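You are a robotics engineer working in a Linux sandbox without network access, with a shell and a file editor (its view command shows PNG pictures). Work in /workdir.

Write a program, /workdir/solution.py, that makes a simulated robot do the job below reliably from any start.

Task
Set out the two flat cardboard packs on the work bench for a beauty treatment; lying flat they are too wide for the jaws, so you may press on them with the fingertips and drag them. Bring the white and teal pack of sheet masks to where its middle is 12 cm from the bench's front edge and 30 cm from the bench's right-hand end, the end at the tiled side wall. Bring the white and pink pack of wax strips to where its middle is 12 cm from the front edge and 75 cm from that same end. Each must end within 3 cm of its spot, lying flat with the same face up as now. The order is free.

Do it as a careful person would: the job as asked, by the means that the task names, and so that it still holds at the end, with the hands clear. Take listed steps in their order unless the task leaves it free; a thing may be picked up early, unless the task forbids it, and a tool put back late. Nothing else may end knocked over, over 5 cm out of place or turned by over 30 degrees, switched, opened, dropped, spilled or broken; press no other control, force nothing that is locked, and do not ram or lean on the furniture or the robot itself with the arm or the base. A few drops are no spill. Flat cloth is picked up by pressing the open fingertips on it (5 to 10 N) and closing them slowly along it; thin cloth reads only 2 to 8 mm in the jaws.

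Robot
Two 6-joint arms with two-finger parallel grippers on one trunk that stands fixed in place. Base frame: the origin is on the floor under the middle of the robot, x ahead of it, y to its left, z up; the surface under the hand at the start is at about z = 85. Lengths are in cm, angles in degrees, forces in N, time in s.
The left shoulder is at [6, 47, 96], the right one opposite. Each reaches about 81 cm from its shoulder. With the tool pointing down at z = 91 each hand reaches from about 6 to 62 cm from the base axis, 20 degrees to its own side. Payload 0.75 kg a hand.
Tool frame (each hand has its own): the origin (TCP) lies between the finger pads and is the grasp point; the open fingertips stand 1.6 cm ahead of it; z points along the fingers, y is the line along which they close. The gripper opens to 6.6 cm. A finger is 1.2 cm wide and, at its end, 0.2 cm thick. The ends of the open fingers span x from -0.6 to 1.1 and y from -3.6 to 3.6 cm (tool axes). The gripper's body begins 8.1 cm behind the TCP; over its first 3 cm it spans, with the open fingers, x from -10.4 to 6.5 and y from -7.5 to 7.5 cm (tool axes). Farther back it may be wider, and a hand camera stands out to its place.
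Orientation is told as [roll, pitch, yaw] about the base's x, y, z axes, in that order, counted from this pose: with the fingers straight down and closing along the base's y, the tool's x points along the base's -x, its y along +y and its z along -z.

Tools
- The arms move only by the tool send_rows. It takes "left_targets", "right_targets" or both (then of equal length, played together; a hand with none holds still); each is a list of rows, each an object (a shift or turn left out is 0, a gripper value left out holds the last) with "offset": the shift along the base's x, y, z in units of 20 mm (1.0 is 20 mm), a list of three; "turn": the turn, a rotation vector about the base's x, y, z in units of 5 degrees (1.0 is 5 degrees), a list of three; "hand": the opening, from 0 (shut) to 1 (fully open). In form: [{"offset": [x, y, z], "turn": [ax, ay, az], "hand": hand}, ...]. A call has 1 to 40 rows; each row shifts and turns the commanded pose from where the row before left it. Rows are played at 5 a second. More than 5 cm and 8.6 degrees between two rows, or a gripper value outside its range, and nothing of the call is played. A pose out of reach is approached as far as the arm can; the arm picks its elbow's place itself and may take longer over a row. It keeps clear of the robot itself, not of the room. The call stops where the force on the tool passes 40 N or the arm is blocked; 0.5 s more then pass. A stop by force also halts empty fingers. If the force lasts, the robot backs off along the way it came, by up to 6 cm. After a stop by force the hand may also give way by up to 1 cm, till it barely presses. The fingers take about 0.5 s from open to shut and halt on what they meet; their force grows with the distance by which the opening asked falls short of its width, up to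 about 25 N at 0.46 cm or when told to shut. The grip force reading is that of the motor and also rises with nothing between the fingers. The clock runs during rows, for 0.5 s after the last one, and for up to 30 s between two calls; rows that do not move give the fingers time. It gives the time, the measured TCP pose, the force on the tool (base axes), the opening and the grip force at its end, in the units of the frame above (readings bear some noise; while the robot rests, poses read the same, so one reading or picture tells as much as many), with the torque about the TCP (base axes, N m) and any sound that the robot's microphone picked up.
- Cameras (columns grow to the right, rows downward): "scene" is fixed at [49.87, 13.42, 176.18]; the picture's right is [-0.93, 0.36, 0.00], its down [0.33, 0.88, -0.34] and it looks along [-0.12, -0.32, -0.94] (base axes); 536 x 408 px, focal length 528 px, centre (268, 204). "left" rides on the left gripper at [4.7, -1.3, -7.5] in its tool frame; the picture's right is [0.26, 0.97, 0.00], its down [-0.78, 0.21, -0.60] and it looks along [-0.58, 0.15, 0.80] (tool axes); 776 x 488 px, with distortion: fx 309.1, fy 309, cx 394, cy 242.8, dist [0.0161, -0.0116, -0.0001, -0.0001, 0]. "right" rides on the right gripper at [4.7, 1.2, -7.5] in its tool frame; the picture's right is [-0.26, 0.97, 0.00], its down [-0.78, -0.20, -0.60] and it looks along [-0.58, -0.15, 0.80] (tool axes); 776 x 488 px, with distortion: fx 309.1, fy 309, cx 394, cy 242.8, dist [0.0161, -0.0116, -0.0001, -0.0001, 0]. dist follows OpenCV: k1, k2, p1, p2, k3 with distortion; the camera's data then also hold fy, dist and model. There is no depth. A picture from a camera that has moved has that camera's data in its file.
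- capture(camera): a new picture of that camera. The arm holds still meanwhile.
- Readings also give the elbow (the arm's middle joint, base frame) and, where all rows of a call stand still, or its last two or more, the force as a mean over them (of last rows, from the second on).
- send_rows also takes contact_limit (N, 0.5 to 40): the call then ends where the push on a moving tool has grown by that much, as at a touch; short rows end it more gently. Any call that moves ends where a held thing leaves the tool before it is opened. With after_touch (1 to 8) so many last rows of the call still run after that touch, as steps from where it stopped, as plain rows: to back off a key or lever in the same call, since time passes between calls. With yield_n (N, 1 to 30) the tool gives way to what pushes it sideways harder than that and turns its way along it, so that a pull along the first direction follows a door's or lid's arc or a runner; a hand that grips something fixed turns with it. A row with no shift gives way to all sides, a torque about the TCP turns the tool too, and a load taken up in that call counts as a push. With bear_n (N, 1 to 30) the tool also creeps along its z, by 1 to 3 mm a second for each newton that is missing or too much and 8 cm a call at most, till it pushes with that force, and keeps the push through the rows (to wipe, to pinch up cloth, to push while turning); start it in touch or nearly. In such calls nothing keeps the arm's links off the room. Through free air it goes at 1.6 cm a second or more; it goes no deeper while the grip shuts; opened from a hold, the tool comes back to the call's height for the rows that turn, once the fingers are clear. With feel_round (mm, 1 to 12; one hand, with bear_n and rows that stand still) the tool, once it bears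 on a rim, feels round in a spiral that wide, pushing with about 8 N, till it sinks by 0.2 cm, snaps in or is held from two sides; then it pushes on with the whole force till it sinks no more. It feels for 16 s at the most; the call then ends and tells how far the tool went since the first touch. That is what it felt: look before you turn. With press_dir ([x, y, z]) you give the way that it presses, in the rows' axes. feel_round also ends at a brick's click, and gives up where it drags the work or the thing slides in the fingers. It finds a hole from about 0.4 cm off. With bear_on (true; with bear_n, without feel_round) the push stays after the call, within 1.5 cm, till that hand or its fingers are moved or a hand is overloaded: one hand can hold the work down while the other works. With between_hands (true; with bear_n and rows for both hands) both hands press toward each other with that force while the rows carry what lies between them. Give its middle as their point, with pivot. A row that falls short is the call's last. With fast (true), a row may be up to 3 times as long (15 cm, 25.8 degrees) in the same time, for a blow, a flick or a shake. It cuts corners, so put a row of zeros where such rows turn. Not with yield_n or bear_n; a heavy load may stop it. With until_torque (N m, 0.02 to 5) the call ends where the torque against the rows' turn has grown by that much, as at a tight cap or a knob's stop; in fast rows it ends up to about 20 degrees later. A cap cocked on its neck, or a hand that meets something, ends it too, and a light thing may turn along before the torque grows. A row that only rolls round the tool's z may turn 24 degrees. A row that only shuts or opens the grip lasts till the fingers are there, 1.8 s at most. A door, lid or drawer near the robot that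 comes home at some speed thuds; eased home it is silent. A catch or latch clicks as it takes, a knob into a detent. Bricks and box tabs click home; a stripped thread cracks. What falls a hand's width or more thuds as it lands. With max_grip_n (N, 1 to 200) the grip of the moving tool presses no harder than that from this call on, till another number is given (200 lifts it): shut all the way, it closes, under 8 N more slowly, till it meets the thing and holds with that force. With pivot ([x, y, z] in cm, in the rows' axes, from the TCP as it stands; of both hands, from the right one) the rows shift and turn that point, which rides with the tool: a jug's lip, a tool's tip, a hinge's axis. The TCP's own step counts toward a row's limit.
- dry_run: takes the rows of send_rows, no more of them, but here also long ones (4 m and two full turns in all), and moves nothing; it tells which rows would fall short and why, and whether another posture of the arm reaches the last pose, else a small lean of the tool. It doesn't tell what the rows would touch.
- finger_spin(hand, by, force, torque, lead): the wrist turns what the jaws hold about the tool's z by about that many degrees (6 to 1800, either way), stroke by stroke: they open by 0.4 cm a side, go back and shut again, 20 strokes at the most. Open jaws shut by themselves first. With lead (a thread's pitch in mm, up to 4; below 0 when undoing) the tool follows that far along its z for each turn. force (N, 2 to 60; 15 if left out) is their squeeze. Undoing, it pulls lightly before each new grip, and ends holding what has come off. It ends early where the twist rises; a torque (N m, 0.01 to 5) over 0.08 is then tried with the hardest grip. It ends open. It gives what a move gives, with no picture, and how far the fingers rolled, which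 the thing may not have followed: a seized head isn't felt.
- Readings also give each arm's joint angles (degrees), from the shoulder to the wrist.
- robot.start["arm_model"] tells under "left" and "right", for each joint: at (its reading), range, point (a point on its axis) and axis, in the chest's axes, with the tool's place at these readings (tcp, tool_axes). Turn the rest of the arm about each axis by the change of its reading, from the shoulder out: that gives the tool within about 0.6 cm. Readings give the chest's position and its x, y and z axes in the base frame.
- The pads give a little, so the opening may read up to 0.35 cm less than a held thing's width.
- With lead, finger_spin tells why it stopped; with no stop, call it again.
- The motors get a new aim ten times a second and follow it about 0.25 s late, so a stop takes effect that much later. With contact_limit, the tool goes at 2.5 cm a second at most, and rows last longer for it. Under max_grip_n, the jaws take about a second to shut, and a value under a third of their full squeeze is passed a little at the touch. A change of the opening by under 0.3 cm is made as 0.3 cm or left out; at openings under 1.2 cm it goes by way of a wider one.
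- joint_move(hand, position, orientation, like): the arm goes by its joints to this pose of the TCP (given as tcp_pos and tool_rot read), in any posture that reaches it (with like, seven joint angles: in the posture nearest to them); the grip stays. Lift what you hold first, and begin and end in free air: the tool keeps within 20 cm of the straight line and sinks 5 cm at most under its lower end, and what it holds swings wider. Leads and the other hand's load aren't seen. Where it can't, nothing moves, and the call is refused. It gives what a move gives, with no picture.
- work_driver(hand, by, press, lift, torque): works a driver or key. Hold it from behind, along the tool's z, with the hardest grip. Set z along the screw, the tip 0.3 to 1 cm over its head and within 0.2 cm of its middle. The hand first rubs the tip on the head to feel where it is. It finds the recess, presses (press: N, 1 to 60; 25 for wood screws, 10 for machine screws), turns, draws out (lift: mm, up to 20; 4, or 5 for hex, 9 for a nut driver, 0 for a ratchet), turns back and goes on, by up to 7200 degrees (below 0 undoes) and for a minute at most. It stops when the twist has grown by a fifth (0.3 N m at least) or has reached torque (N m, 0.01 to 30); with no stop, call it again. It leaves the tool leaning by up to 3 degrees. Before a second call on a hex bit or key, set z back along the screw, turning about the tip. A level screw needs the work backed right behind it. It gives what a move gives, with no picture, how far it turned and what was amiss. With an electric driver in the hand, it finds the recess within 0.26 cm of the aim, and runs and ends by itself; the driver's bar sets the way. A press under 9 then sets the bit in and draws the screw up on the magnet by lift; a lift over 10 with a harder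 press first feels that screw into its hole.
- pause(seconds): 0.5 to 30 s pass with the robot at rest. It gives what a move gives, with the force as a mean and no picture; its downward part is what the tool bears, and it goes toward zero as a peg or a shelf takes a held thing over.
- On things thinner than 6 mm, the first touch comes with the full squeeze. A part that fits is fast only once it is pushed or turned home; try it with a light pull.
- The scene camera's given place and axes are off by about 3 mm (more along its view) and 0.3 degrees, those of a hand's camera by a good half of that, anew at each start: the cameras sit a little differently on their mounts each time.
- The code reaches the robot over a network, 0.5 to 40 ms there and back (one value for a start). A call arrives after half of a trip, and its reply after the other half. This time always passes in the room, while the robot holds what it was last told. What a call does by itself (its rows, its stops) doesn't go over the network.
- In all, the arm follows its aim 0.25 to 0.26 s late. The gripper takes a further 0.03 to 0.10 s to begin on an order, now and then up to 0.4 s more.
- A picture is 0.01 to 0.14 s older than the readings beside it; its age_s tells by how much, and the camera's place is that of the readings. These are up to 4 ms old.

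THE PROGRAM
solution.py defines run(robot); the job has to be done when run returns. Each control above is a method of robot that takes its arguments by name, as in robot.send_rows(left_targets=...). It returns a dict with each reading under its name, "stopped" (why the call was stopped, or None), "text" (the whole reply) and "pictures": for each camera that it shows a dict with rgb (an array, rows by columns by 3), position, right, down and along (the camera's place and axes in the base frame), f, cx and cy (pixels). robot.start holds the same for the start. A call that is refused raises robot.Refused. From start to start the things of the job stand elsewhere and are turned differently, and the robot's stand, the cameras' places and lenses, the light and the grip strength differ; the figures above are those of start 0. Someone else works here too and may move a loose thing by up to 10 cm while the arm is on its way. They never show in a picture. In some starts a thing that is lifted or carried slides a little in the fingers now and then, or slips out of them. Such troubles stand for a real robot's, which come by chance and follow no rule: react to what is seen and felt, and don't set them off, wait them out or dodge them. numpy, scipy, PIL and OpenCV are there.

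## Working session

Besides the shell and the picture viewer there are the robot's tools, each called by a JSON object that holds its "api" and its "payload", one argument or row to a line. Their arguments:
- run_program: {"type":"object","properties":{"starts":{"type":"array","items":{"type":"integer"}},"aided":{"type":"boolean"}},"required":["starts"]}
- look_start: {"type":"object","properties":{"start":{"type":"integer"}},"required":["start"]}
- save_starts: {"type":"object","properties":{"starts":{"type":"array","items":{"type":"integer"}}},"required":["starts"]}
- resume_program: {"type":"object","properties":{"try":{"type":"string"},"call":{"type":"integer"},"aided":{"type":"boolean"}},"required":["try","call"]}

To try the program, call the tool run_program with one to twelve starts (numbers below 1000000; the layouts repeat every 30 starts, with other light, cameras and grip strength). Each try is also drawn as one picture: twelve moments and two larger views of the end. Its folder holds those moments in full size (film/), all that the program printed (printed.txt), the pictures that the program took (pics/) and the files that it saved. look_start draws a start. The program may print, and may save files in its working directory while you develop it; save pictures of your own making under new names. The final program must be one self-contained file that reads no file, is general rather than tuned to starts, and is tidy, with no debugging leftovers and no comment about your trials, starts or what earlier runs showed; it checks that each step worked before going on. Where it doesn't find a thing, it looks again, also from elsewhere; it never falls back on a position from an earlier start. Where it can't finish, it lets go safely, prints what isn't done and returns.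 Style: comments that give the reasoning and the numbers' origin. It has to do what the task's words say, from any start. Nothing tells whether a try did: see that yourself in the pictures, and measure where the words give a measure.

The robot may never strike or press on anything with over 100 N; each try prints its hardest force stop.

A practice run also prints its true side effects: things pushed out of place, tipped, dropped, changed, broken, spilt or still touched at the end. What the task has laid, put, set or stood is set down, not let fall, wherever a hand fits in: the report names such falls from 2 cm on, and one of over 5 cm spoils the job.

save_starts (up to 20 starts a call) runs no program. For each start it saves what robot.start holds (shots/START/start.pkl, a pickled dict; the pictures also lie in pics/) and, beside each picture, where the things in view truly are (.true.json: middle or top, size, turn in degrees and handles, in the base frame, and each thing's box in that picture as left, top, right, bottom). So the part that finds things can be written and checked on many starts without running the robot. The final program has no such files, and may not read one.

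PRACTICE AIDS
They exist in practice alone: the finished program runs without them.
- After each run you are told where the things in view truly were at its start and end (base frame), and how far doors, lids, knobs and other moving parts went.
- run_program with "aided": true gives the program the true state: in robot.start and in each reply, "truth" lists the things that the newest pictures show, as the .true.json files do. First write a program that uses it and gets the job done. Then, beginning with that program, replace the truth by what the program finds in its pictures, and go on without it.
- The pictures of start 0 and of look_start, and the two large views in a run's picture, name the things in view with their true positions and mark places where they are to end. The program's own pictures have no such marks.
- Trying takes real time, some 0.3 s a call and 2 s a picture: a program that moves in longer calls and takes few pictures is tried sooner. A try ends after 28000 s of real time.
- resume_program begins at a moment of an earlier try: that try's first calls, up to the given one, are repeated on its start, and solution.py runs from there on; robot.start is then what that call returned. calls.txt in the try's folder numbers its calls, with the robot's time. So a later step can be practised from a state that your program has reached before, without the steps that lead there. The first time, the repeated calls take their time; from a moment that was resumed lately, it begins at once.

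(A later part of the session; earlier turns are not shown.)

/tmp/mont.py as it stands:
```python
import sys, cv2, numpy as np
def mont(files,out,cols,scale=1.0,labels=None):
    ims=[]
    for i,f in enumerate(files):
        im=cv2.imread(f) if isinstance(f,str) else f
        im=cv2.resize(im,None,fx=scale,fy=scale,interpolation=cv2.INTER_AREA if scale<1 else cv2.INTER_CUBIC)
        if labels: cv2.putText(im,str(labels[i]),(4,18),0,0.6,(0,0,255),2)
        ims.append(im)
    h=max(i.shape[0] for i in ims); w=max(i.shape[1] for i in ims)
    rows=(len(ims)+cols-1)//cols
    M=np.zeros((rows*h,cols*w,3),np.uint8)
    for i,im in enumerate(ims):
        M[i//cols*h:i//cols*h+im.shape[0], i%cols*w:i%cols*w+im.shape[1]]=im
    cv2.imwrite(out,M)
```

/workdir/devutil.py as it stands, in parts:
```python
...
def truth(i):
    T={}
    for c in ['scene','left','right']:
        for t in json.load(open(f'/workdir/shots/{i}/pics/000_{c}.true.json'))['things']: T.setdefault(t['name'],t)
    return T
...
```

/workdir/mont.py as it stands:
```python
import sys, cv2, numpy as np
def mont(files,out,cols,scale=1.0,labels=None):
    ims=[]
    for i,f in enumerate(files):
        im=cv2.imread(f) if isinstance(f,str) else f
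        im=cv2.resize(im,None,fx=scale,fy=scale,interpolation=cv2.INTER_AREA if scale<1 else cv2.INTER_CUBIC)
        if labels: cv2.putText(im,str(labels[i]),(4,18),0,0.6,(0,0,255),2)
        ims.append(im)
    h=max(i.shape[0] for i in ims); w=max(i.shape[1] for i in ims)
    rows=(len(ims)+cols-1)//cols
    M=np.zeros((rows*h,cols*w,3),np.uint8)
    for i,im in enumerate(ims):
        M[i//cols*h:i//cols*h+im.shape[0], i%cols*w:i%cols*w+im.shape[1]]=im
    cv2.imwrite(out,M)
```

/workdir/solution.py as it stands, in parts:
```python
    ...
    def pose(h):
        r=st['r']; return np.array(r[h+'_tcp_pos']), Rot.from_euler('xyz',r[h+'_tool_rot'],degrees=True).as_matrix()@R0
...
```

View /tmp/m0.png

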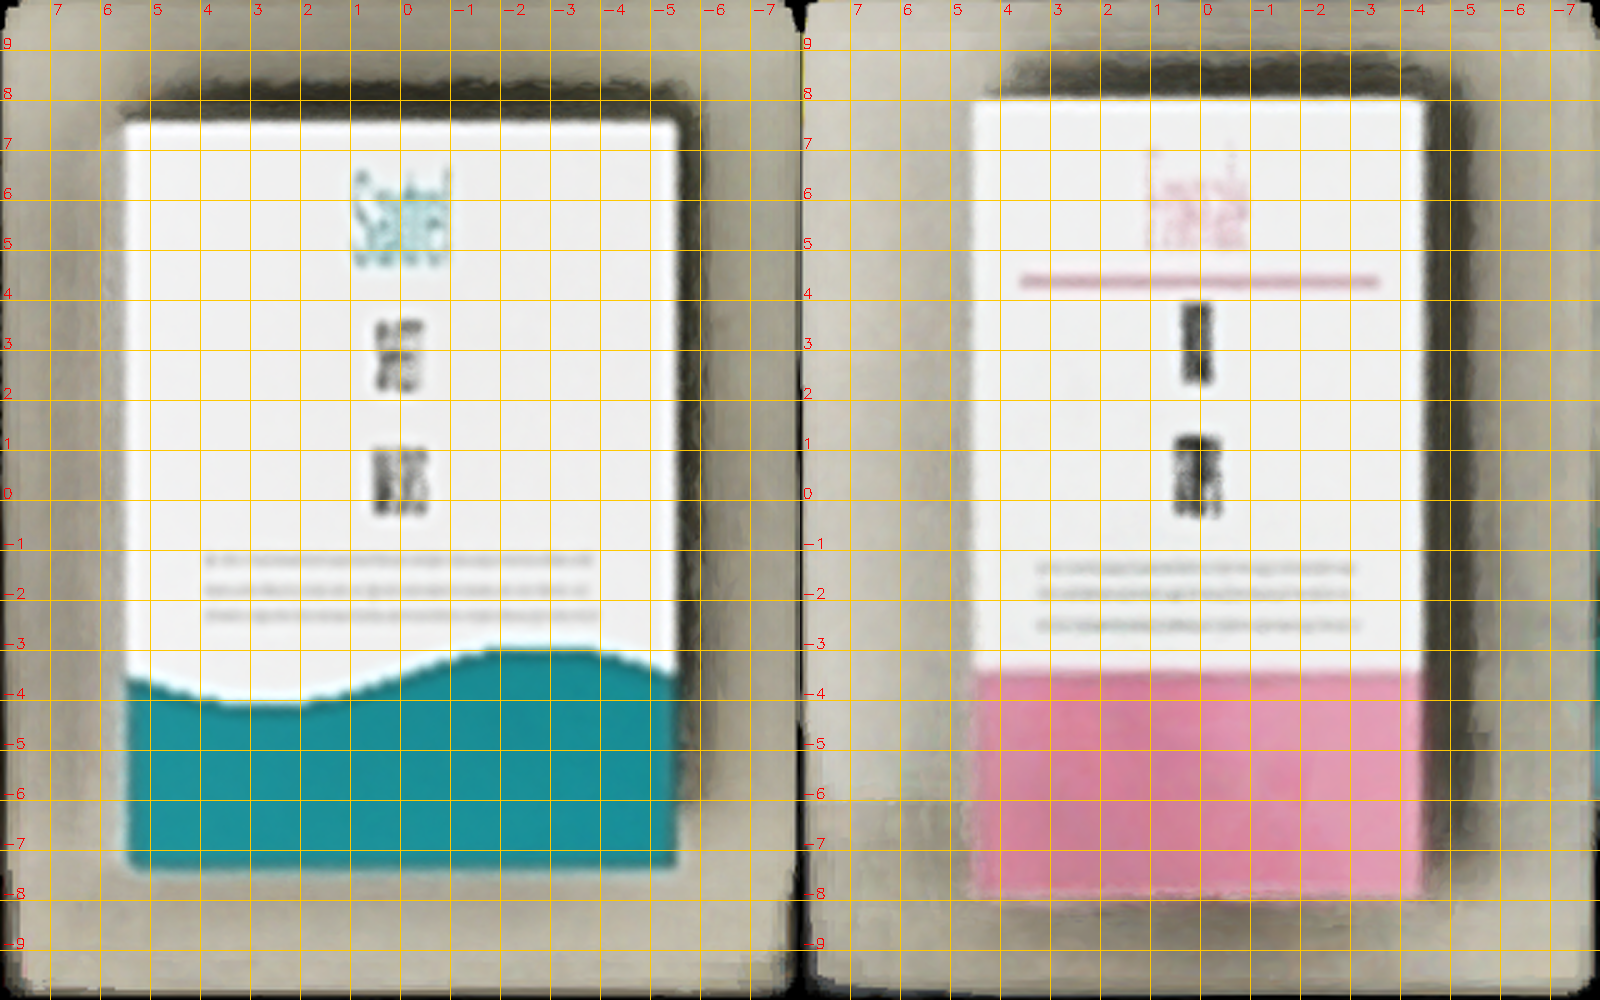

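{"api": "run_program", "payload": {
  "starts": [4,8,9,26],
  "aided": true
}}

```text
start 4: the program ran to its end; ended at 87 s after 53 calls; force stops 0; side effects: none; picture: runs/005_start4/film.png
truly, at the start (base frame, cm): sheet masks box middle [52.6, -23.9, 86.7], turned -90.0 degrees; wax strips box middle [54.1, -2.9, 86.5], turned -90.0 degrees; soap end middle [69.0, 5.6, 85.7], turned -40.0 degrees; make-up brush middle [66.8, -7.6, 85.8], turned -174.0 degrees; yellow glass cloth middle [67.0, 22.8, 86.1], its own corners [[61.1, 29.6, 85.3], [60.6, 28.6, 85.8], [59.1, 27.8, 86.0], [61.3, 29.6, 86.8]], 29% lying open; make-up brush middle [70.3, -7.6, 85.8], turned -174.0 degrees; soap end middle [73.0, 6.8, 85.7], turned -65.0 degrees; rinsing cup middle [68.0, -38.0, 90.0], turned -90.0 degrees
truly, at the end (base frame, cm): sheet masks box middle [41.1, -33.0, 86.7], turned -88.0 degrees; wax strips box middle [40.7, 12.2, 86.5], turned -88.0 degrees
truly, parts that move: top far right bench drawer slides from 0 (shut) to 380 (open) mm: 0 at the start, 0 to 0 on the way, 0 at the end; make-up brush cleaner start button slides from 0 (shut) to 4 (open) mm: -0 at the start, -0 to -0 on the way, -0 at the end; second far right bench drawer slides from 0 (shut) to 380 (open) mm: 0 at the start, 0 to 0 on the way, 0 at the end; battery tester test button slides from 0 (shut) to 4 (open) mm: -0 at the start, -0 to -0 on the way, -0 at the end

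start 8: the program ran to its end; ended at 62 s after 38 calls; force stops 0; side effects: none; picture: runs/005_start8/film.png
truly, at the start (base frame, cm): sheet masks box middle [50.5, -16.8, 86.7], turned -90.0 degrees; work bench front top [42.8, 35.0, 85.0], turned -90.0 degrees; wax strips box middle [48.3, 6.1, 86.5], turned -90.0 degrees; make-up brush middle [61.8, -7.6, 85.8], turned -174.0 degrees; rinsing cup middle [63.0, -38.0, 90.0], turned -90.0 degrees; make-up brush middle [65.3, -7.6, 85.8], turned -174.0 degrees; measuring jug middle [71.0, -25.0, 92.2], turned 110.0 degrees; soap end middle [64.0, 5.6, 85.7], turned -40.0 degrees; yellow glass cloth middle [62.0, 22.8, 86.1], its own corners [[56.1, 29.6, 85.3], [55.6, 28.6, 85.8], [54.1, 27.8, 86.0], [56.3, 29.6, 86.8]], 29% lying open; top far right bench drawer middle [47.5, -38.5, 69.2], slid to 0.0 (shut 0.0, open 38.0); soap end middle [68.0, 6.8, 85.7], turned -65.0 degrees
truly, at the end (base frame, cm): sheet masks box middle [41.2, -32.5, 86.7], turned -93.0 degrees; work bench front top [42.8, 35.0, 85.0], turned -90.0 degrees; wax strips box middle [40.8, 12.3, 86.5], turned -89.0 degrees; dosing cup middle [58.8, 39.0, 87.8], turned -90.0 degrees
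truly, parts that move: top far right bench drawer slides from 0 (shut) to 380 (open) mm: 0 at the start, 0 to 0 on the way, 0 at the end; make-up brush cleaner start button slides from 0 (shut) to 4 (open) mm: -0 at the start, -0 to -0 on the way, -0 at the end; second far right bench drawer slides from 0 (shut) to 380 (open) mm: 0 at the start, 0 to 0 on the way, 0 at the end; battery tester test button slides from 0 (shut) to 4 (open) mm: -0 at the start, -0 to -0 on the way, -0 at the end; battery tester contact flap turns from 0 (shut) to 100 (open) degrees: 100 at the start, 100 to 100 on the way, 100 at the end

start 9: the program ran to its end; ended at 62 s after 38 calls; force stops 0; side effects: none; picture: runs/005_start9/film.png
truly, at the start (base frame, cm): sheet masks box middle [34.4, -18.7, 86.7], turned -90.0 degrees; work bench front top [42.8, 35.0, 85.0], turned -90.0 degrees; wax strips box middle [49.6, -5.0, 86.5], turned -90.0 degrees; make-up brush middle [61.8, -7.6, 85.8], turned -174.0 degrees; soap end middle [64.0, 5.6, 85.7], turned -40.0 degrees; rinsing cup middle [63.0, -38.0, 90.0], turned -90.0 degrees; yellow glass cloth middle [62.0, 22.8, 86.1], its own corners [[56.1, 29.6, 85.3], [55.6, 28.5, 85.8], [54.1, 27.7, 86.0], [56.3, 29.6, 86.8]], 29% lying open; make-up brush middle [65.3, -7.6, 85.8], turned -174.0 degrees
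truly, at the end (base frame, cm): sheet masks box middle [46.8, -38.9, 86.7], turned -88.0 degrees; work bench front top [42.8, 35.0, 85.0], turned -90.0 degrees; wax strips box middle [40.9, 12.3, 86.5], turned -89.0 degrees; dosing cup middle [58.8, 39.0, 87.8], turned -90.0 degrees
truly, parts that move: top far right bench drawer slides from 0 (shut) to 380 (open) mm: 0 at the start, 0 to 0 on the way, 0 at the end; second far right bench drawer slides from 0 (shut) to 380 (open) mm: 0 at the start, 0 to 0 on the way, 0 at the end; make-up brush cleaner start button slides from 0 (shut) to 4 (open) mm: -0 at the start, -0 to -0 on the way, -0 at the end; battery tester test button slides from 0 (shut) to 4 (open) mm: -0 at the start, -0 to -0 on the way, -0 at the end

start 26: the program ran to its end; ended at 86 s after 52 calls; force stops 0; side effects: none; picture: runs/005_start26/film.png
truly, at the start (base frame, cm): sheet masks box middle [47.9, -30.8, 86.7], turned -90.0 degrees; work bench front top [42.8, 30.0, 85.0], turned -90.0 degrees; wax strips box middle [38.6, -15.7, 86.5], turned -90.0 degrees; rinsing cup middle [63.0, -43.0, 90.0], turned -90.0 degrees; make-up brush middle [61.8, -12.6, 85.8], turned -174.0 degrees; soap end middle [64.0, 0.6, 85.7], turned -40.0 degrees; measuring jug middle [71.0, -30.0, 92.2], turned 110.0 degrees; cleaning sponge middle [63.0, -59.0, 86.6]; make-up brush middle [65.3, -12.6, 85.8], turned -174.0 degrees; yellow glass cloth middle [62.0, 17.8, 86.1], its own corners [[56.1, 24.6, 85.3], [55.6, 23.5, 85.8], [54.1, 22.7, 86.0], [56.3, 24.6, 86.8]], 29% lying open; soap end middle [68.0, 1.8, 85.7], turned -65.0 degrees
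truly, at the end (base frame, cm): sheet masks box middle [41.0, -33.0, 86.7], turned -91.0 degrees; work bench front top [42.8, 30.0, 85.0], turned -90.0 degrees; wax strips box middle [41.1, -0.5, 86.5], turned -102.0 degrees
truly, parts that move: sunday lid turns from 0 (shut) to 110 (open) degrees: -0 at the start, -0 to -0 on the way, -0 at the end; top far right bench drawer slides from 0 (shut) to 380 (open) mm: 0 at the start, 0 to 0 on the way, 0 at the end; water can tap turns from 0 (shut) to 90 (open) degrees: 0 at the start, 0 to 0 on the way, 0 at the end; make-up brush cleaner start button slides from 0 (shut) to 4 (open) mm: -0 at the start, -0 to -0 on the way, -0 at the end; second far right bench drawer slides from 0 (shut) to 380 (open) mm: 0 at the start, 0 to 0 on the way, 0 at the end; battery tester test button slides from 0 (shut) to 4 (open) mm: -0 at the start, -0 to -0 on the way, -0 at the end
```

```bash
cd /workdir; cat runs/005_start9/txt.txt | head -26 | cut -c1-170; echo; sed -n '22,70p' runs/005_start26/txt.txt | cut -c1-170
```

```text
park 5.4 [26.27, 45.12, 114.55] err [0.3 0.1 0.5] tipz 112.79 [-1.0, -9.6, -0.1] F [7.4, 0.5, 5.0] elb 103.8 None
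park 9.5 [24.38, -42.94, 121.02] err [0.4 0.1 0. ] tipz 119.27 [0.3, -9.1, 0.1] F [5.3, -0.1, 0.5] elb 88.2 None
      park[([34.4, -18.7], -90.0), ([49.6, -5.0], -90.0)]
      view[([34.4, -18.7], -90.0), ([49.6, -5.0], -90.0)]
look 13.9 [28.91, -22.47, 100.7] err [-0.4 -0.4  0.5] tipz 98.92 [0.6, -11.1, 33.3] F [-1.1, -3.1, 3.3] elb 112.5 None
      she_look[([34.4, -18.7], -90.0), ([49.6, -5.0], -90.0)]
      she_busy[([34.4, -18.7], -90.0), ([49.6, -5.0], -90.0)]
hover 16.9 [34.57, -18.34, 92.89] err [-0.5 -0.1 -0.4] tipz 91.13 [-0.1, -9.5, 33.8] F [-9.1, -7.9, -0.7] elb 106.6 None
hover 18.7 [35.39, -17.88, 91.71] err [0.3 0.4 0.4] tipz 89.93 [0.2, -10.9, 33.7] F [-0.1, 1.7, 7.1] elb 106.9 None
bear 20.0 [35.47, -17.93, 90.63] err None tipz 88.85 [0.2, -10.9, 33.8] F [-1.0, 1.7, 6.0] elb 107.8 None
bear 21.3 [35.5, -17.91, 90.3] err None tipz 88.52 [0.2, -11.1, 33.8] F [-0.7, 1.5, 17.4] elb 108.3 None
      she_touch[([40.5, -25.5], -91.0), ([49.6, -5.0], -90.0)]
drag 23.5 [38.68, -24.3, 90.35] err None tipz 88.57 [0.4, -11.1, 34.3] F [7.4, 12.8, 11.2] elb 112.2 None
drag 25.7 [42.07, -31.5, 90.34] err None tipz 88.56 [0.3, -11.3, 34.2] F [4.1, 7.4, 10.7] elb 113.3 None
      she_end[([47.0, -38.4], -90.0), ([49.6, -5.0], -90.0)]
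up 27.0 [41.72, -32.33, 92.42] err None tipz 90.68 [0.7, -8.5, 34.0] F [1.4, 1.5, -9.2] elb 110.3 None
look 29.6 [36.4, -36.01, 101.1] err [0.5 0.4 0.9] tipz 99.32 [-0.2, -11.0, 33.7] F [13.1, 4.3, 1.5] elb 114.0 None
      she_look2[([46.8, -38.9], -88.0), ([49.6, -5.0], -90.0)]
park 33.5 [24.37, -43.1, 121.29] err [ 0.4 -0.1  0.3] tipz 119.52 [-1.0, -10.0, 0.2] F [3.2, -1.4, -8.0] elb 87.8 None
      park[([46.8, -38.9], -88.0), ([49.6, -5.0], -90.0)]
look 39.9 [42.3, 3.41, 95.44] err [-0.3  0.6 -0.6] tipz 93.50 [-0.5, -34.2, -47.3] F [-10.7, 12.6, -0.6] elb 85.7 None
      wax_look[([46.8, -38.9], -88.0), ([49.6, -5.0], -90.0)]
      wax_busy[([46.8, -38.9], -88.0), ([49.6, -5.0], -90.0)]
hover 42.9 [49.53, -5.36, 92.82] err [-0.1 -0.4 -0.1] tipz 90.88 [0.0, -35.3, -48.2] F [-18.6, 23.8, -3.5] elb 44.4 None
hover 44.7 [49.52, -5.16, 90.9] err [-0.1 -0.2 -0. ] tipz 88.96 [0.0, -35.2, -48.2] F [5.6, -6.7, 4.9] elb 47.8 None
bear 46.0 [49.57, -5.19, 90.27] err None tipz 88.33 [0.0, -35.6, -48.2] F [3.0, -4.2, 6.4] elb 49.0 None

      wax_busy[([41.0, -33.0], -91.0), ([38.6, -15.7], -90.0)]
hover 39.0 [38.67, -15.64, 92.32] err [-0.2 -0.3 -0.6] tipz 90.44 [0.3, -19.6, 49.2] F [-9.1, -9.7, 0.3] elb 104.7 None
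hover 40.8 [39.13, -15.09, 91.22] err [0.2 0.2 0.3] tipz 89.34 [-0.2, -20.1, 49.2] F [-4.2, -2.7, 5.2] elb 104.6 None
bear 42.1 [39.21, -15.0, 90.24] err None tipz 88.36 [-0.2, -20.4, 49.1] F [0.7, 1.5, 6.4] elb 105.4 None
bear 43.5 [39.33, -14.89, 89.73] err None tipz 87.84 [-0.3, -21.1, 49.1] F [-0.4, -1.1, 12.1] elb 106.0 None
      wax_touch[([41.0, -33.0], -91.0), ([48.2, -18.0], -86.0)]
drag 45.6 [40.85, -7.51, 89.71] err None tipz 87.82 [-0.5, -21.4, 49.2] F [-9.5, -15.3, 9.3] elb 89.5 None
drag 47.8 [42.15, 0.32, 89.7] err None tipz 87.81 [-0.5, -21.4, 49.2] F [-10.3, -17.5, 8.6] elb 66.3 None
      wax_end[([41.0, -33.0], -91.0), ([50.3, -5.0], -102.0)]
up 49.2 [41.57, 0.37, 91.16] err None tipz 89.29 [-0.5, -18.9, 49.4] F [-7.0, -10.8, -3.7] elb 62.4 None
look 51.7 [36.09, -5.69, 98.03] err [ 0.4  0.4 -0.4] tipz 96.15 [-0.2, -19.6, 49.2] F [11.1, 15.1, -1.3] elb 83.0 None
      wax_look2[([41.0, -33.0], -91.0), ([50.1, -4.9], -102.0)]
park 57.7 [24.12, -42.96, 122.64] err [0.1 0.  1.6] tipz 120.86 [-0.2, -11.0, 0.0] F [0.6, 3.0, -8.0] elb 84.6 None
      park[([41.0, -33.0], -91.0), ([50.1, -4.9], -102.0)]
look 63.7 [43.04, -12.65, 96.83] err [-0.6 -0.4 -0.1] tipz 94.89 [0.5, -30.2, 48.0] F [-10.0, -9.4, -0.7] elb 97.0 None
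      wax_look[([41.0, -33.0], -91.0), ([50.1, -4.9], -102.0)]
      wax_busy[([41.0, -33.0], -91.0), ([50.1, -4.9], -102.0)]
hover 66.8 [50.27, -4.71, 92.78] err [ 0.1  0.1 -0.2] tipz 90.84 [0.0, -30.2, 48.7] F [-14.3, -15.0, -1.9] elb 68.7 None
hover 68.5 [50.31, -4.66, 91.23] err [0.1 0.1 0.3] tipz 89.29 [0.2, -30.2, 48.4] F [-2.9, -3.0, 3.9] elb 69.9 None
bear 69.9 [50.3, -4.62, 90.26] err None tipz 88.32 [0.2, -30.4, 48.4] F [2.0, 1.4, 5.5] elb 71.0 None
bear 71.2 [50.42, -4.54, 89.73] err None tipz 87.79 [0.1, -31.0, 48.5] F [1.5, 2.7, 9.7] elb 71.6 None
      wax_touch[([41.0, -33.0], -91.0), ([50.2, -4.8], -102.0)]
drag 73.4 [47.04, -2.59, 89.75] err None tipz 87.81 [-0.8, -31.5, 48.8] F [15.8, 10.3, 8.9] elb 76.0 None
drag 75.6 [42.5, 0.04, 89.77] err None tipz 87.83 [-0.8, -31.7, 48.8] F [14.4, 10.5, 11.4] elb 79.1 None
      wax_end[([41.0, -33.0], -91.0), ([42.4, -0.4], -102.0)]
up 77.0 [41.13, -0.06, 90.25] err None tipz 88.32 [-0.5, -27.7, 48.7] F [0.4, 0.3, -8.1] elb 77.1 None
look 79.5 [34.78, -6.75, 98.22] err [0.3 0.6 1.3] tipz 96.28 [0.4, -30.8, 48.2] F [10.2, 13.2, -1.8] elb 98.5 None
      wax_look2[([41.0, -33.0], -91.0), ([41.1, -0.5], -102.0)]
park 85.5 [24.11, -42.84, 122.46] err [0.1 0.2 1.5] tipz 120.67 [-0.2, -11.4, 0.0] F [0.0, 0.8, -8.7] elb 85.3 None
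      park[([41.0, -33.0], -91.0), ([41.1, -0.5], -102.0)]
      view[([41.0, -33.0], -91.0), ([41.1, -0.5], -102.0)]
```

```bash
cd /workdir; python3 -c "
from devutil import *
from mont import mont
ims=[];lab=[]
for i,tags in ((9,('view','she_look','she_touch','she_end','wax_look','wax_touch','wax_end')),(8,('view','she_touch','wax_touch','wax_look2')),(26,('wax_touch',)),(4,('view','wax_touch'))):
  L=pickle.load(open(f'runs/005_start{i}/log.pkl','rb'))
  for t,c,p,T in L:
    if t in tags: ims.append(p['rgb'][...,::-1].copy()); lab.append(f'{i} {t}')
mont(ims,'/tmp/m0.png',4,0.55,lab)
"
```

```text
(no output)
```

View /tmp/m0.png

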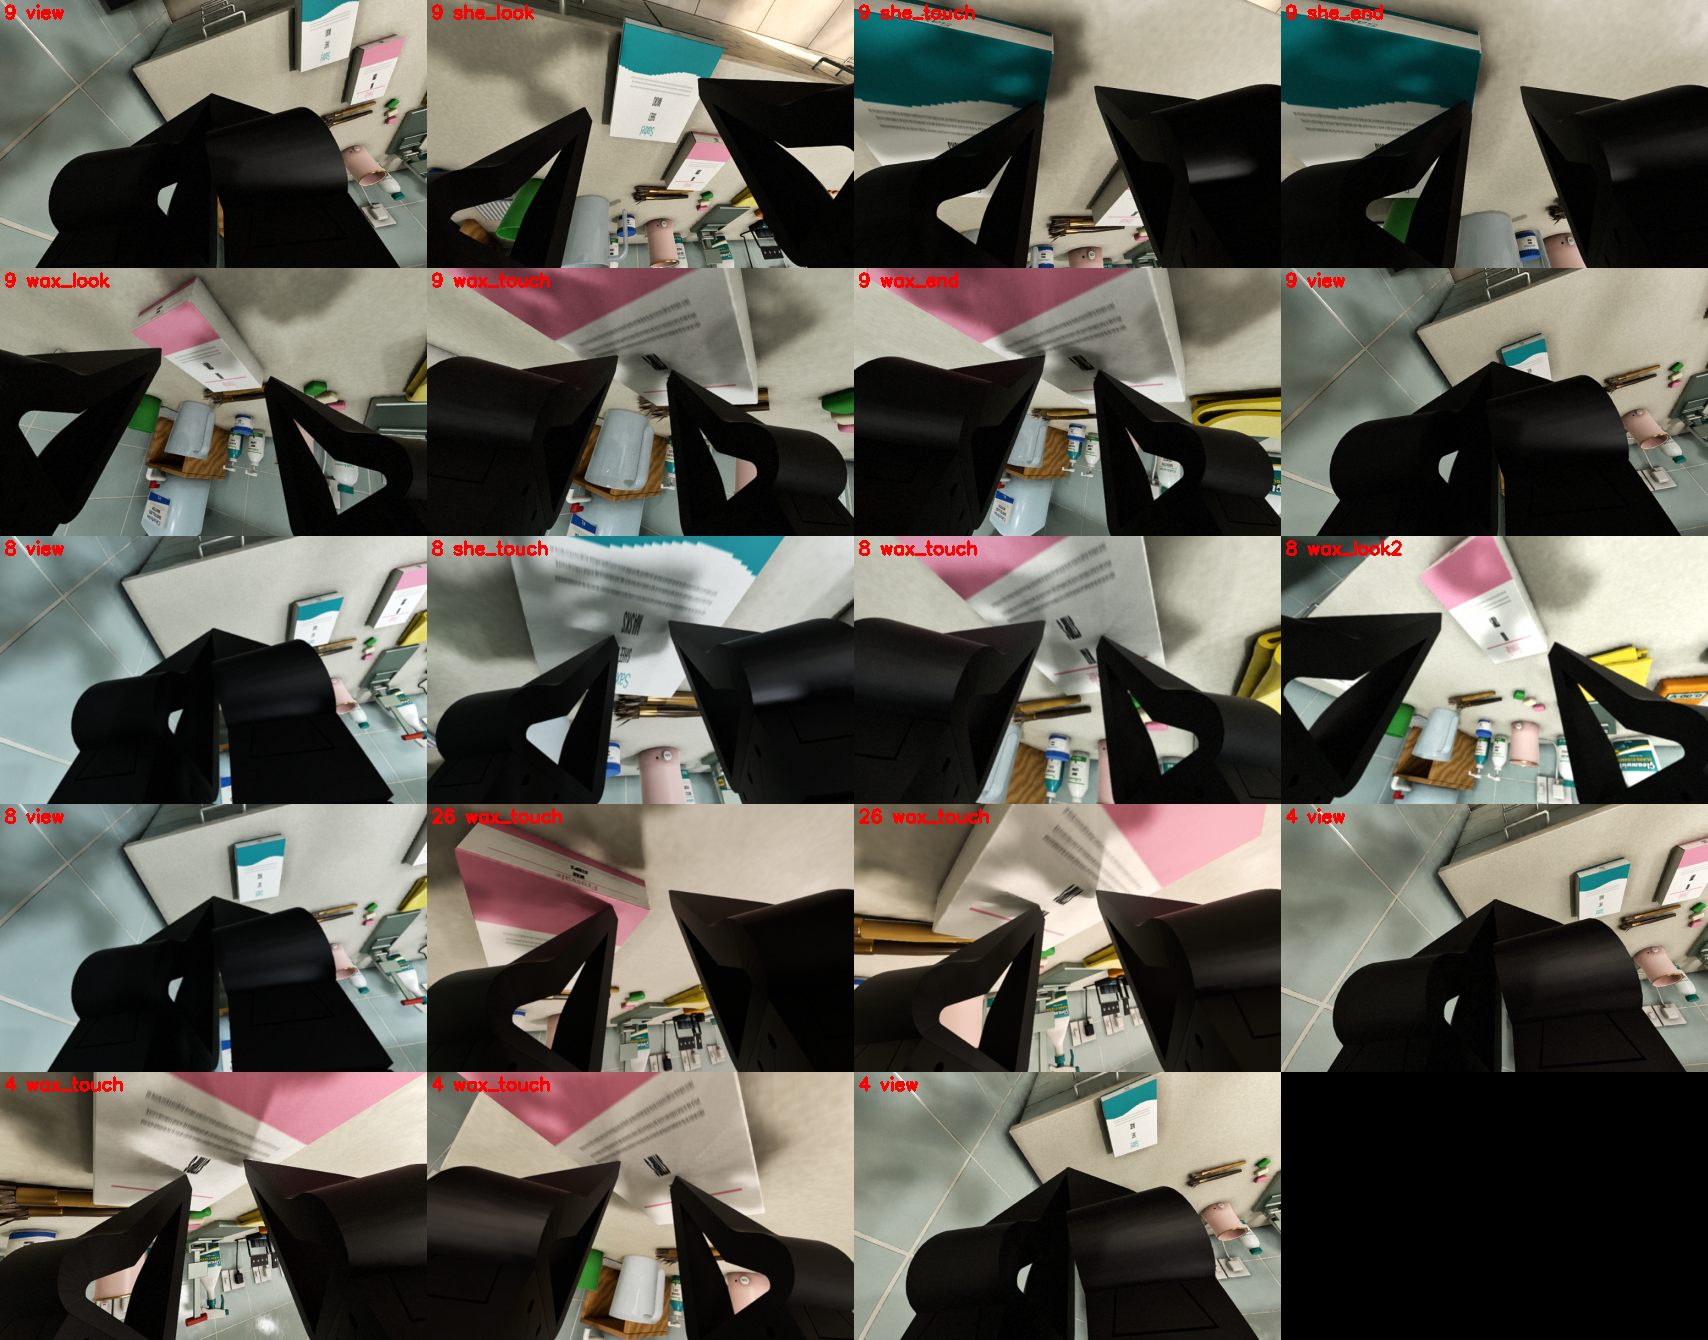

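```bash
cd /workdir; cat > see.py <<'E'
"""Set out two flat packs on the work bench by pressing on them and dragging them.

Lengths are in cm, angles in degrees, forces in N, all in the robot's base frame.
"""
from collections import namedtuple

import cv2
import numpy as np
from scipy import ndimage
from scipy.optimize import least_squares, minimize
from scipy.spatial.transform import Rotation

BENCH_Z = 85.0  # the given height of the work surface
UP = np.array([0.0, 0.0, 1.0])

# Sizes and print are measured on the packs' upper faces, from the middle: u runs along the
# length, away from the colour band, and v across it. `band` is the band's inner border (its u
# and the height of its wave), `marks` are (u from, u to, half width, darkness, colour), and
# `from_end` is the task's distance from the bench's right-hand end.
Pack = namedtuple("Pack", "name colour length width height band marks from_end")
MASKS = Pack("sheet masks", "teal", 15.0, 11.0, 3.5, (-3.6, 0.55),
             ((-2.5, -1.1, 3.9, 0.15, 0.0), (-0.35, 1.0, 0.57, 0.8, 0.0),
              (2.1, 3.55, 0.47, 0.8, 0.0), (4.6, 6.3, 0.95, 0.3, 0.3)), 30.0)
STRIPS = Pack("wax strips", "pink", 16.0, 9.0, 3.0, (-3.5, 0.0),
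              ((-2.7, -1.3, 3.2, 0.15, 0.0), (-0.35, 1.25, 0.48, 1.0, 0.0),
               (2.3, 3.9, 0.3, 1.0, 0.0), (4.2, 4.5, 3.6, 0.5, 0.7),
               (5.0, 6.5, 1.0, 0.2, 0.3)), 75.0)
PACKS = (MASKS, STRIPS)
FROM_FRONT = 12.0  # the task's distance from the front edge, for both packs

# Where a pack lies. `mark` is the middle of what the camera saw of it (in u, v) and `ray`
# the point on that line of sight by the camera's uncorrected pose.
Sighting = namedtuple("Sighting", "xy yaw score mark ray")


def turn2(angle):
    c, s = np.cos(np.radians(angle)), np.sin(np.radians(angle))
    return np.array([[c, -s], [s, c]])


def at_height(xy, z):
    xy = np.asarray(xy, float)
    return np.concatenate([xy, np.full(xy.shape[:-1] + (1,), z)], axis=-1)


def top_of(pack):
    return BENCH_Z + pack.height


# ---------------------------------------------------------------- pictures

class View:
    """A picture with its camera. `pivot` is the TCP for a hand's camera, else None."""

    def __init__(self, picture, pivot=None):
        self.picture = picture
        self.pivot = pivot
        self.position = np.array(picture["position"], float)
        self.axes = np.array([picture["right"], picture["down"], picture["along"]], float)
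        rgb = np.asarray(picture["rgb"], np.float32)
        # In logarithms a shadow only adds a constant; the 12 keeps dark grain from counting.
        self.log = np.log(cv2.GaussianBlur(rgb, (0, 0), 0.7) + 12.0)
        self.free = np.ones(rgb.shape[:2], np.float32)
        if pivot is not None:
            self.free[self._fingers(rgb)] = 0.0

    @staticmethod
    def _fingers(rgb):
        """The fingers are the black that reaches in from the picture's lower border."""
        value = cv2.blur(rgb, (5, 5)).max(axis=2)
        dark = (value < 0.2 * np.percentile(value, 90)).astype(np.uint8)
        labels, _ = ndimage.label(cv2.morphologyEx(dark, cv2.MORPH_OPEN, np.ones((5, 5))))
        fingers = np.isin(labels, labels[-1][labels[-1] > 0]).astype(np.uint8)
        fingers = cv2.morphologyEx(fingers, cv2.MORPH_CLOSE, np.ones((31, 31)))  # highlights
        return cv2.dilate(fingers, np.ones((9, 9))) > 0

    def sample(self, points):
        """Log colours at a grid of points in the room, and which of them are in view."""
        pic = self.picture
        x, y, z = np.moveaxis((points - self.position) @ self.axes.T, -1, 0)
        x, y = x / np.maximum(z, 1e-3), y / np.maximum(z, 1e-3)
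        r2 = np.minimum(x * x + y * y, 3.0)  # the lens model holds only inside the picture
        k1, k2 = pic.get("dist", (0.0, 0.0))[:2]
        stretch = 1 + k1 * r2 + k2 * r2 * r2
        col = np.clip(pic["cx"] + pic["f"] * x * stretch, -9, 9999).astype(np.float32)
        row = np.clip(pic["cy"] + pic.get("fy", pic["f"]) * y * stretch, -9, 9999)
        row = row.astype(np.float32)
        log = cv2.remap(self.log, col, row, cv2.INTER_LINEAR, borderMode=cv2.BORDER_REPLICATE)
        return log, (cv2.remap(self.free, col, row, cv2.INTER_LINEAR) > 0.99) & (z > 1.0)

    def from_above(self, low, high, z, cell):
        """The plane at height z as a map whose rows run along x and columns along y."""
        grid = np.meshgrid(np.arange(low[0], high[0], cell), np.arange(low[1], high[1], cell),
                           indexing="ij")
        return self.sample(at_height(np.stack(grid, axis=-1), z))


# ---------------------------------------------------------------- finding a pack

CELL = 0.125  # map cell: finer than the fine print's 0.5 cm line spacing
BLUR = 0.3    # print and picture are compared at this blur, which forgives lens and grain


def printed_face(pack, u, v):
    """The colour and the ink expected at points of the pack, and where each is compared."""
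    inside = np.minimum(pack.length / 2 - np.abs(u), pack.width / 2 - np.abs(v))
    border = pack.band[0] - pack.band[1] * np.sin(2 * np.pi * v / pack.width)
    colour = ((inside > 0) & (u < border)).astype(np.float32)
    ink = np.zeros_like(colour)
    for start, end, half, darkness, tint in pack.marks:
        mark = (u > start) & (u < end) & (np.abs(v) < half)
        ink[mark], colour[mark] = darkness, tint
    # The colour is also compared 1.5 cm round the pack, where there should be none.
    return (colour, ink), (inside > -1.5, (inside > 0.6) & (u > border + 0.5))


def seen_face(view, pack, low, high):
    """Maps of the pack's colour and of dark print, both 0 to 1, at the height of its top."""
    log, seen = view.from_above(low, high, top_of(pack), CELL)
    if seen.mean() < 0.01:
        return None
    # The bench fills most of the map, so its median takes out the camera's colour cast.
    bright = seen & (log[..., 1] >= np.median(log[..., 1][seen]))
    r, g, b = np.moveaxis(log - np.median(log[bright], axis=0), -1, 0)
    if pack.colour == "teal":  # green and blue alike, both well over red
        colour = (np.minimum(g, b) - r - 0.5 * np.abs(g - b) - 0.15) / 0.3
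    else:                      # red over green, and blue not under green
        colour = (np.minimum(r - g, 2.0 * (b - g)) - 0.06) / 0.14
    # Print is what is darker than its surroundings and narrower than 1.6 cm; shadows are wider.
    ink = cv2.morphologyEx(np.ascontiguousarray(g), cv2.MORPH_BLACKHAT, np.ones((13, 13))) / 0.7
    weight = seen.astype(np.float32)
    share = cv2.GaussianBlur(weight, (0, 0), BLUR / CELL) + 1e-6
    maps = [cv2.GaussianBlur(np.clip(m, 0, 1).astype(np.float32) * weight, (0, 0), BLUR / CELL)
            / share * weight for m in (colour, ink)]
    return maps, weight


def rough_poses(pack, maps, weight, low, yaws, count):
    """The best few (x, y, yaw) from sliding the print over the maps at a third of their grain."""
    shrink = 3
    small = [cv2.blur(m, (shrink, shrink))[::shrink, ::shrink].copy() for m in (*maps, weight)]
    steps = np.arange(-30, 31) * CELL * shrink  # covers half a pack's diagonal and its margin
    grid = np.stack(np.meshgrid(steps, steps, indexing="ij"), axis=-1)

    def slide(image, template):
        return cv2.filter2D(image, -1, template.astype(np.float32), borderType=cv2.BORDER_CONSTANT)

    found = []
    for yaw in yaws:
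        expected, areas = printed_face(pack, *np.moveaxis(grid @ turn2(yaw), -1, 0))
        score = 0.0
        for image, want, area in zip(small, expected, areas):
            want = cv2.GaussianBlur(want, (0, 0), 1.0) * area
            # Overlap over the sum of both energies: 1 for a match, 0 for nothing in common.
            energy = slide(image * image, area) + slide(small[2], want * want)
            score = score + 2 * slide(image, want) / (energy + 0.1 * (want * want).sum())
        cell = np.array(np.unravel_index(np.argmax(score), score.shape))
        found.append((score.max(), *(low + cell * CELL * shrink), yaw))
    return [pose[1:] for pose in sorted(found, reverse=True)[:count]]


def find_pack(view, pack, low, high, yaws=range(-180, 180, 10)):
    """The best fit of the pack's print between the corners low and high, or None."""
    low, high = np.asarray(low, float), np.asarray(high, float)
    face = seen_face(view, pack, low, high)
    if face is None:
        return None
    maps, weight = face
    uv = np.stack(np.meshgrid(np.arange(-80, 81) * CELL, np.arange(-60, 61) * CELL,
                              indexing="ij"), axis=-1)
    expected, areas = printed_face(pack, uv[..., 0], uv[..., 1])
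    expected = [cv2.GaussianBlur(m, (0, 0), BLUR / CELL)[::2, ::2] for m in expected]
    areas, uv, top = [a[::2, ::2] for a in areas], uv[::2, ::2], top_of(pack)

    def on_map(params, points):
        """Where points of the pack show on the map. A hand's camera also gets its tilt about
        the TCP and its height fitted (in units of 3 degrees and 0.5 cm, their given errors)."""
        xy = params[:2] + points @ turn2(params[2] * 5.0).T
        if view.pivot is None:
            return xy
        tilt = Rotation.from_rotvec([3.0 * params[3], 3.0 * params[4], 0.0], degrees=True)
        room = (at_height(xy, top + 0.5 * params[5]) - view.pivot) @ tilt.as_matrix().T
        ray = room + view.pivot - view.position
        return view.position[:2] + ray[..., :2] * (top - view.position[2]) / ray[..., 2:]

    def compare(params):
        cells = ((on_map(params, uv) - low) / CELL).astype(np.float32)
        *got, seen = [cv2.remap(m, cells[..., 1], cells[..., 0], cv2.INTER_LINEAR)
                      for m in (*maps, weight)]
        matches = []
        for image, want, area in zip(got, expected, areas):
            w = seen * area
            a = image - (image * w).sum() / (w.sum() + 1e-6)
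            b = want - (want * w).sum() / (w.sum() + 1e-6)
            # A correlation; the small constants make it fade when little of the print shows.
            matches.append((w * a * b).sum() / np.sqrt(((w * a * a).sum() + 0.3)
                                                       * ((w * b * b).sum() + 1.0)))
        return matches, seen * (expected[0] + expected[1])

    def cost(params):
        return 0.004 * np.sum(params[3:] ** 2) - sum(compare(params)[0])

    fits = []
    for x, y, yaw in rough_poses(pack, maps, weight, low, yaws, 3):
        first = np.array([x, y, yaw / 5.0] + [0.0] * (0 if view.pivot is None else 3))
        simplex = np.vstack([first, first + 0.6 * np.eye(len(first))])
        fits.append(minimize(cost, first, method="Nelder-Mead",
                             options={"initial_simplex": simplex, "xatol": 0.02, "fatol": 1e-4}))
    best = min(fits, key=lambda fit: fit.fun).x
    matches, shown = compare(best)
    mark = (uv * shown[..., None]).sum(axis=(0, 1)) / (shown.sum() + 1e-6)
    return Sighting(best[:2], best[2] * 5.0, matches, mark, at_height(on_map(best, mark), top))
E
cat > t1.py <<'E'
from devutil import *
import see,time,sys
N={'sheet masks box':see.MASKS,'wax strips box':see.STRIPS}
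for i in range(40):
    v=see.View(start(i)['pictures']['scene']); T=truth(i); o=f'{i:2d}'
    for n,pk in N.items():
        t0=time.time(); s=see.find_pack(v,pk,(18,-62),(75,35))
        o+=f" | {np.round(s.xy-T[n]['centre'][:2],1)} {s.yaw:.0f} {np.round(s.score,2)}"
    print(o,f'{time.time()-t0:.1f}')
E
python3 t1.py
```

```text
 0 | [-0.1 -0.1] 0 [0.99 0.87] | [-0.1 -0. ] 0 [0.99 0.91] 0.7
 1 | [0.6 0.7] 1 [0.99 0.82] | [0.6 0.6] 0 [0.98 0.9 ] 0.7
 2 | [-0.1 -0.2] 1 [0.99 0.91] | [-0.2 -0.3] 0 [0.99 0.93] 0.6
 3 | [-0.4  0.5] 1 [0.99 0.89] | [-0.3  0.5] 0 [0.98 0.94] 0.6
 4 | [0.6 0.3] 0 [0.99 0.88] | [0.6 0.2] 0 [0.99 0.92] 0.7
 5 | [0.1 0.1] 1 [0.99 0.9 ] | [0.1 0.3] 0 [0.99 0.92] 0.7
 6 | [ 0.2 -0.1] 0 [0.99 0.9 ] | [ 0.2 -0. ] 0 [0.99 0.93] 0.6
 7 | [ 0.6 -0.5] 0 [0.99 0.91] | [ 0.6 -0.7] 0 [0.97 0.94] 0.6
 8 | [ 0.7 -0.2] 0 [0.99 0.84] | [ 0.7 -0.3] 0 [0.99 0.88] 0.6
 9 | [ 0.1 -0.2] 0 [0.99 0.88] | [ 0.1 -0.3] 1 [0.97 0.9 ] 0.6
10 | [-0.3  0.4] 0 [0.99 0.89] | [-0.2  0.3] 0 [0.99 0.92] 0.6
11 | [-0.3  0.5] 1 [0.99 0.89] | [-0.4  0.5] 1 [0.99 0.92] 0.6
12 | [-0.4  0.2] 0 [0.99 0.92] | [-0.3  0.2] 0 [0.97 0.9 ] 0.6
13 | [ 0.2 -0.2] 0 [0.99 0.88] | [ 0.2 -0.3] 3 [0.83 0.75] 0.6
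14 | [0.3 0.1] -0 [0.99 0.9 ] | [ 0.4 -0. ] 3 [0.84 0.87] 0.7
15 | [-0.2 -0.3] 1 [0.99 0.88] | [-0.2 -0.4] 0 [0.99 0.91] 0.6
16 | [-0.  -0.1] -0 [0.99 0.9 ] | [ 0.  -0.1] -0 [0.99 0.93] 0.6
17 | [ 0.2 -0.5] -0 [0.99 0.88] | [ 0.2 -0.5] 0 [0.99 0.92] 0.6
18 | [0.2 0.3] 1 [0.99 0.83] | [0.2 0.2] 0 [0.99 0.9 ] 0.7
19 | [-0.6  0.6] 0 [0.99 0.92] | [-0.5  0.5] 0 [0.99 0.93] 0.6
20 | [-0.5 -0. ] 2 [0.88 0.88] | [-0.4  0.1] 0 [0.97 0.91] 0.6
21 | [-0.1 -0.2] 0 [0.99 0.93] | [ 0.  -0.3] -0 [0.99 0.94] 0.5
22 | [-0.7 -0.2] 1 [0.99 0.91] | [-0.7 -0.2] 0 [0.96 0.94] 0.6
23 | [0.4 0. ] 0 [0.99 0.89] | [0.5 0.1] 1 [0.99 0.92] 0.6
24 | [ 0.2 -0.1] 1 [0.99 0.91] | [ 0.2 -0.2] 0 [0.99 0.93] 0.6
25 | [ 0.  -0.4] 0 [0.99 0.91] | [ 0.1 -0.4] -0 [0.99 0.93] 0.6
26 | [-0.2  0.2] 0 [0.99 0.9 ] | [-0.1  0.1] 0 [0.99 0.92] 0.5
27 | [ 28.5 -22.6] 50 [0.91 0.37] | [-0.1  0.8] 1 [0.98 0.91] 0.6
28 | [0.1 0.5] 1 [0.99 0.91] | [0.  0.5] 0 [0.97 0.92] 0.6
29 | [-0.2  0.3] 0 [0.99 0.9 ] | [-0.1  0.2] -0 [0.99 0.92] 0.6
30 | [ 0.6 -0.1] -0 [0.99 0.91] | [ 0.7 -0.1] -0 [0.99 0.92] 0.6
31 | [0.1 0.4] 1 [0.91 0.42] | [0.  0.2] 0 [0.98 0.9 ] 0.6
32 | [0.2 0.2] 0 [0.99 0.9 ] | [0.3 0.3] -2 [0.75 0.52] 0.6
33 | [-0.4 -0. ] 1 [0.98 0.92] | [-0.4 -0. ] 0 [0.99 0.93] 0.6
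34 | [0.5 0.2] 0 [0.99 0.89] | [0.5 0.2] 0 [0.99 0.93] 0.6
35 | [-0.   0.2] 0 [0.99 0.9 ] | [0.  0.2] -0 [0.96 0.93] 0.6
36 | [0.1 0.1] 0 [0.98 0.89] | [ 0.1 -0. ] -0 [0.99 0.91] 0.6
37 | [0.7 0.4] 0 [0.99 0.91] | [0.7 0.4] 0 [0.96 0.93] 0.7
38 | [-0.  -0.5] 0 [0.99 0.89] | [ 0.1 -0.6] -0 [0.99 0.92] 0.6
39 | [0.  0.4] 0 [0.99 0.87] | [0.2 0.4] -0 [0.98 0.86] 0.6
```

```bash
cd /workdir; sed -i 's/ - 0.5 \* np.abs(g - b) - 0.15) \/ 0.3/ - np.abs(g - b) - 0.1) \/ 0.3/' see.py
cat >> devutil.py <<'E'
def tcp_of(p,hand):
    # tool axes from the camera's axes and mount
    s=1 if hand=='left' else -1
    M=np.array([[0.2556*s,0.9667,0],[-0.776,0.2052*s,-0.596],[-0.577,0.1525*s,0.803]])
    A=np.array([p['right'],p['down'],p['along']]); R=A.T@np.linalg.inv(M.T)
    return p['position']-R@np.array([4.7,-1.25*s,-7.5])
E
cat > t2.py <<'E'
from devutil import *
import see,time,sys
N={'she':see.MASKS,'wax':see.STRIPS}
for d in sys.argv[1:]:
  L=pickle.load(open(d+'/log.pkl','rb'))
  for t,c,p,T in L:
    if c=='scene': continue
    v=see.View(p,tcp_of(p,c)); o=f'{d[-7:]} {t:10s}'
    for k in (N if t=='view' else [t[:3]]):
        ctr=np.array(T[k]['centre'][:2]); s=see.find_pack(v,N[k],ctr-[17,18],ctr+[18,17])
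        o+=f" | {np.round(s.xy-ctr,1)} {s.yaw-T[k]['yaw']-90:.0f} {np.round(s.score,2)}" if s else ' | None'
    print(o)
E
python3 t2.py runs/005_start4 runs/005_start8 runs/005_start9 runs/005_start26
```

```text
_start4 view       | [-2.7  3.1] 5 [0.99 0.89] | [-4.6  5.2] 4 [0.98 0.92]
_start4 she_look   | [-0.7  0.6] 2 [0.99 0.94]
_start4 she_touch  | [-0.3 -0.1] -1 [0.91 0.75]
_start4 she_end    | [-0.3  0.1] 1 [0.91 0.73]
_start4 she_look2  | [-0.8  0.9] 2 [0.99 0.94]
_start4 wax_look   | [-0.1 -0.5] 1 [0.98 0.94]
_start4 wax_touch  | [ 0.3 -0.7] -1 [0.98 0.57]
_start4 wax_end    | [ 0.4 -0.7] -3 [0.99 0.64]
_start4 wax_look2  | [-0.3 -0.6] 1 [0.99 0.94]
_start4 wax_look   | [-0.   0.2] -3 [0.99 0.94]
_start4 wax_touch  | [ 0.2 -0.1] -2 [0.99 0.83]
_start4 wax_end    | [ 0.3 -0.2] -1 [0.99 0.79]
_start4 wax_look2  | [0.1 0.3] -4 [0.99 0.93]
_start4 view       | [-2.4  3.2] 5 [0.99 0.91] | [ 17.9 -14.9] 89 [0.   0.64]
_start8 view       | [ 1.  -2.6] -2 [0.99 0.86] | [ 2.4 -3.2] -1 [0.98 0.91]
_start8 she_look   | [ 0.2 -0.7] -1 [0.99 0.92]
_start8 she_touch  | [0. 0.] -3 [0.96 0.6 ]
_start8 she_end    | [-0.  -0.1] -1 [0.98 0.62]
_start8 she_look2  | [ 0.1 -0.6] -0 [0.99 0.92]
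_start8 wax_look   | [-0.2 -0.4] -2 [0.99 0.92]
_start8 wax_touch  | [-0.2 -0.9] -0 [0.98 0.79]
_start8 wax_end    | [-0.2 -0.9] -0 [0.99 0.79]
_start8 wax_look2  | [-0.1 -0.3] -3 [0.99 0.9 ]
_start8 view       | [ 0.4 -2.2] -2 [0.99 0.88] | [ -0.6 -12.3] -4 [-0.    0.71]
_start9 view       | [ 0.3 -1.3] 4 [0.99 0.92] | [-1.7 -0.3] 4 [0.99 0.93]
_start9 she_look   | [-0.4  0.9] 6 [0.99 0.94]
_start9 she_touch  | [0.2 1.5] 10 [0.99 0.54]
_start9 she_end    | [0.2 1.1] 7 [0.98 0.55]
_start9 she_look2  | [0.2 0.7] 5 [0.99 0.92]
_start9 wax_look   | [-0.2  0.1] -2 [0.98 0.94]
_start9 wax_touch  | [ 0.1 -0.2] 1 [0.99 0.78]
_start9 wax_end    | [-0.  -0.1] -4 [0.99 0.76]
_start9 wax_look2  | [-0.1  0.1] -2 [0.99 0.94]
_start9 view       | [ 1.1 -0.2] 5 [0.98 0.82] | [ 17.8 -15.1] -96 [0.   0.78]
start26 view       | [ 0.2 -2. ] -2 [0.99 0.85] | [ 1.4 -2.2] -1 [0.99 0.92]
start26 she_look   | [-0.  -0.4] 0 [0.99 0.91]
start26 she_touch  | [0.1 0.2] 0 [0.88 0.58]
start26 she_end    | [ 0.1 -0. ] 1 [0.89 0.57]
start26 she_look2  | [ 0.1 -0.6] 1 [0.99 0.91]
start26 wax_look   | [ 0.1 -0.2] 1 [0.99 0.94]
start26 wax_touch  | [-12.2  -1.6] -174 [0.95 0.52]
start26 wax_end    | [-0.1  0.1] 4 [0.98 0.83]
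start26 wax_look2  | [-1.  -4.9] -7 [0.53 0.62]
start26 wax_look   | [-0.2  0.1] 2 [0.99 0.93]
start26 wax_touch  | [-3.   7.1] 59 [0.79 0.71]
start26 wax_end    | [-3.4  6.6] 59 [0.63 0.69]
start26 wax_look2  | [-0.1  0.2] 2 [0.98 0.9 ]
start26 view       | [ 0.5 -2.5] -1 [0.99 0.86] | [ 2. -3.] -0 [0.99 0.91]
```

```bash
cd /workdir; cat > vis.py <<'E'
from devutil import *
import see
from mont import mont
def vis(p,c,pk,ctr,R=16):
    v=see.View(p,None if c=='scene' else tcp_of(p,c)); lo,hi=ctr-R,ctr+R
    log,seen=v.from_above(lo,hi,see.top_of(pk),see.CELL); maps,w=see.seen_face(v,pk,lo,hi)
    a=np.clip((np.exp(log)-12)*(0.3+0.7*seen[...,None]),0,255).astype(np.uint8)[...,::-1]
    b=(np.dstack([w*0.3,maps[1],maps[0]])*255).astype(np.uint8)
    return [cv2.resize(p['rgb'][...,::-1],(407,256)),a[::-1,::-1].copy(),b[::-1,::-1].copy()]
E
python3 -c "
from vis import *
L=pickle.load(open('runs/005_start26/log.pkl','rb'))
ims=[]
for t,c,p,T in L:
    if t in('wax_touch','wax_look2'): ims.append(np.hstack(vis(p,c,see.STRIPS,np.array(T['wax']['centre'][:2]))))
mont(ims,'/tmp/m0.png',2)
"
```

```text
(no output)
```

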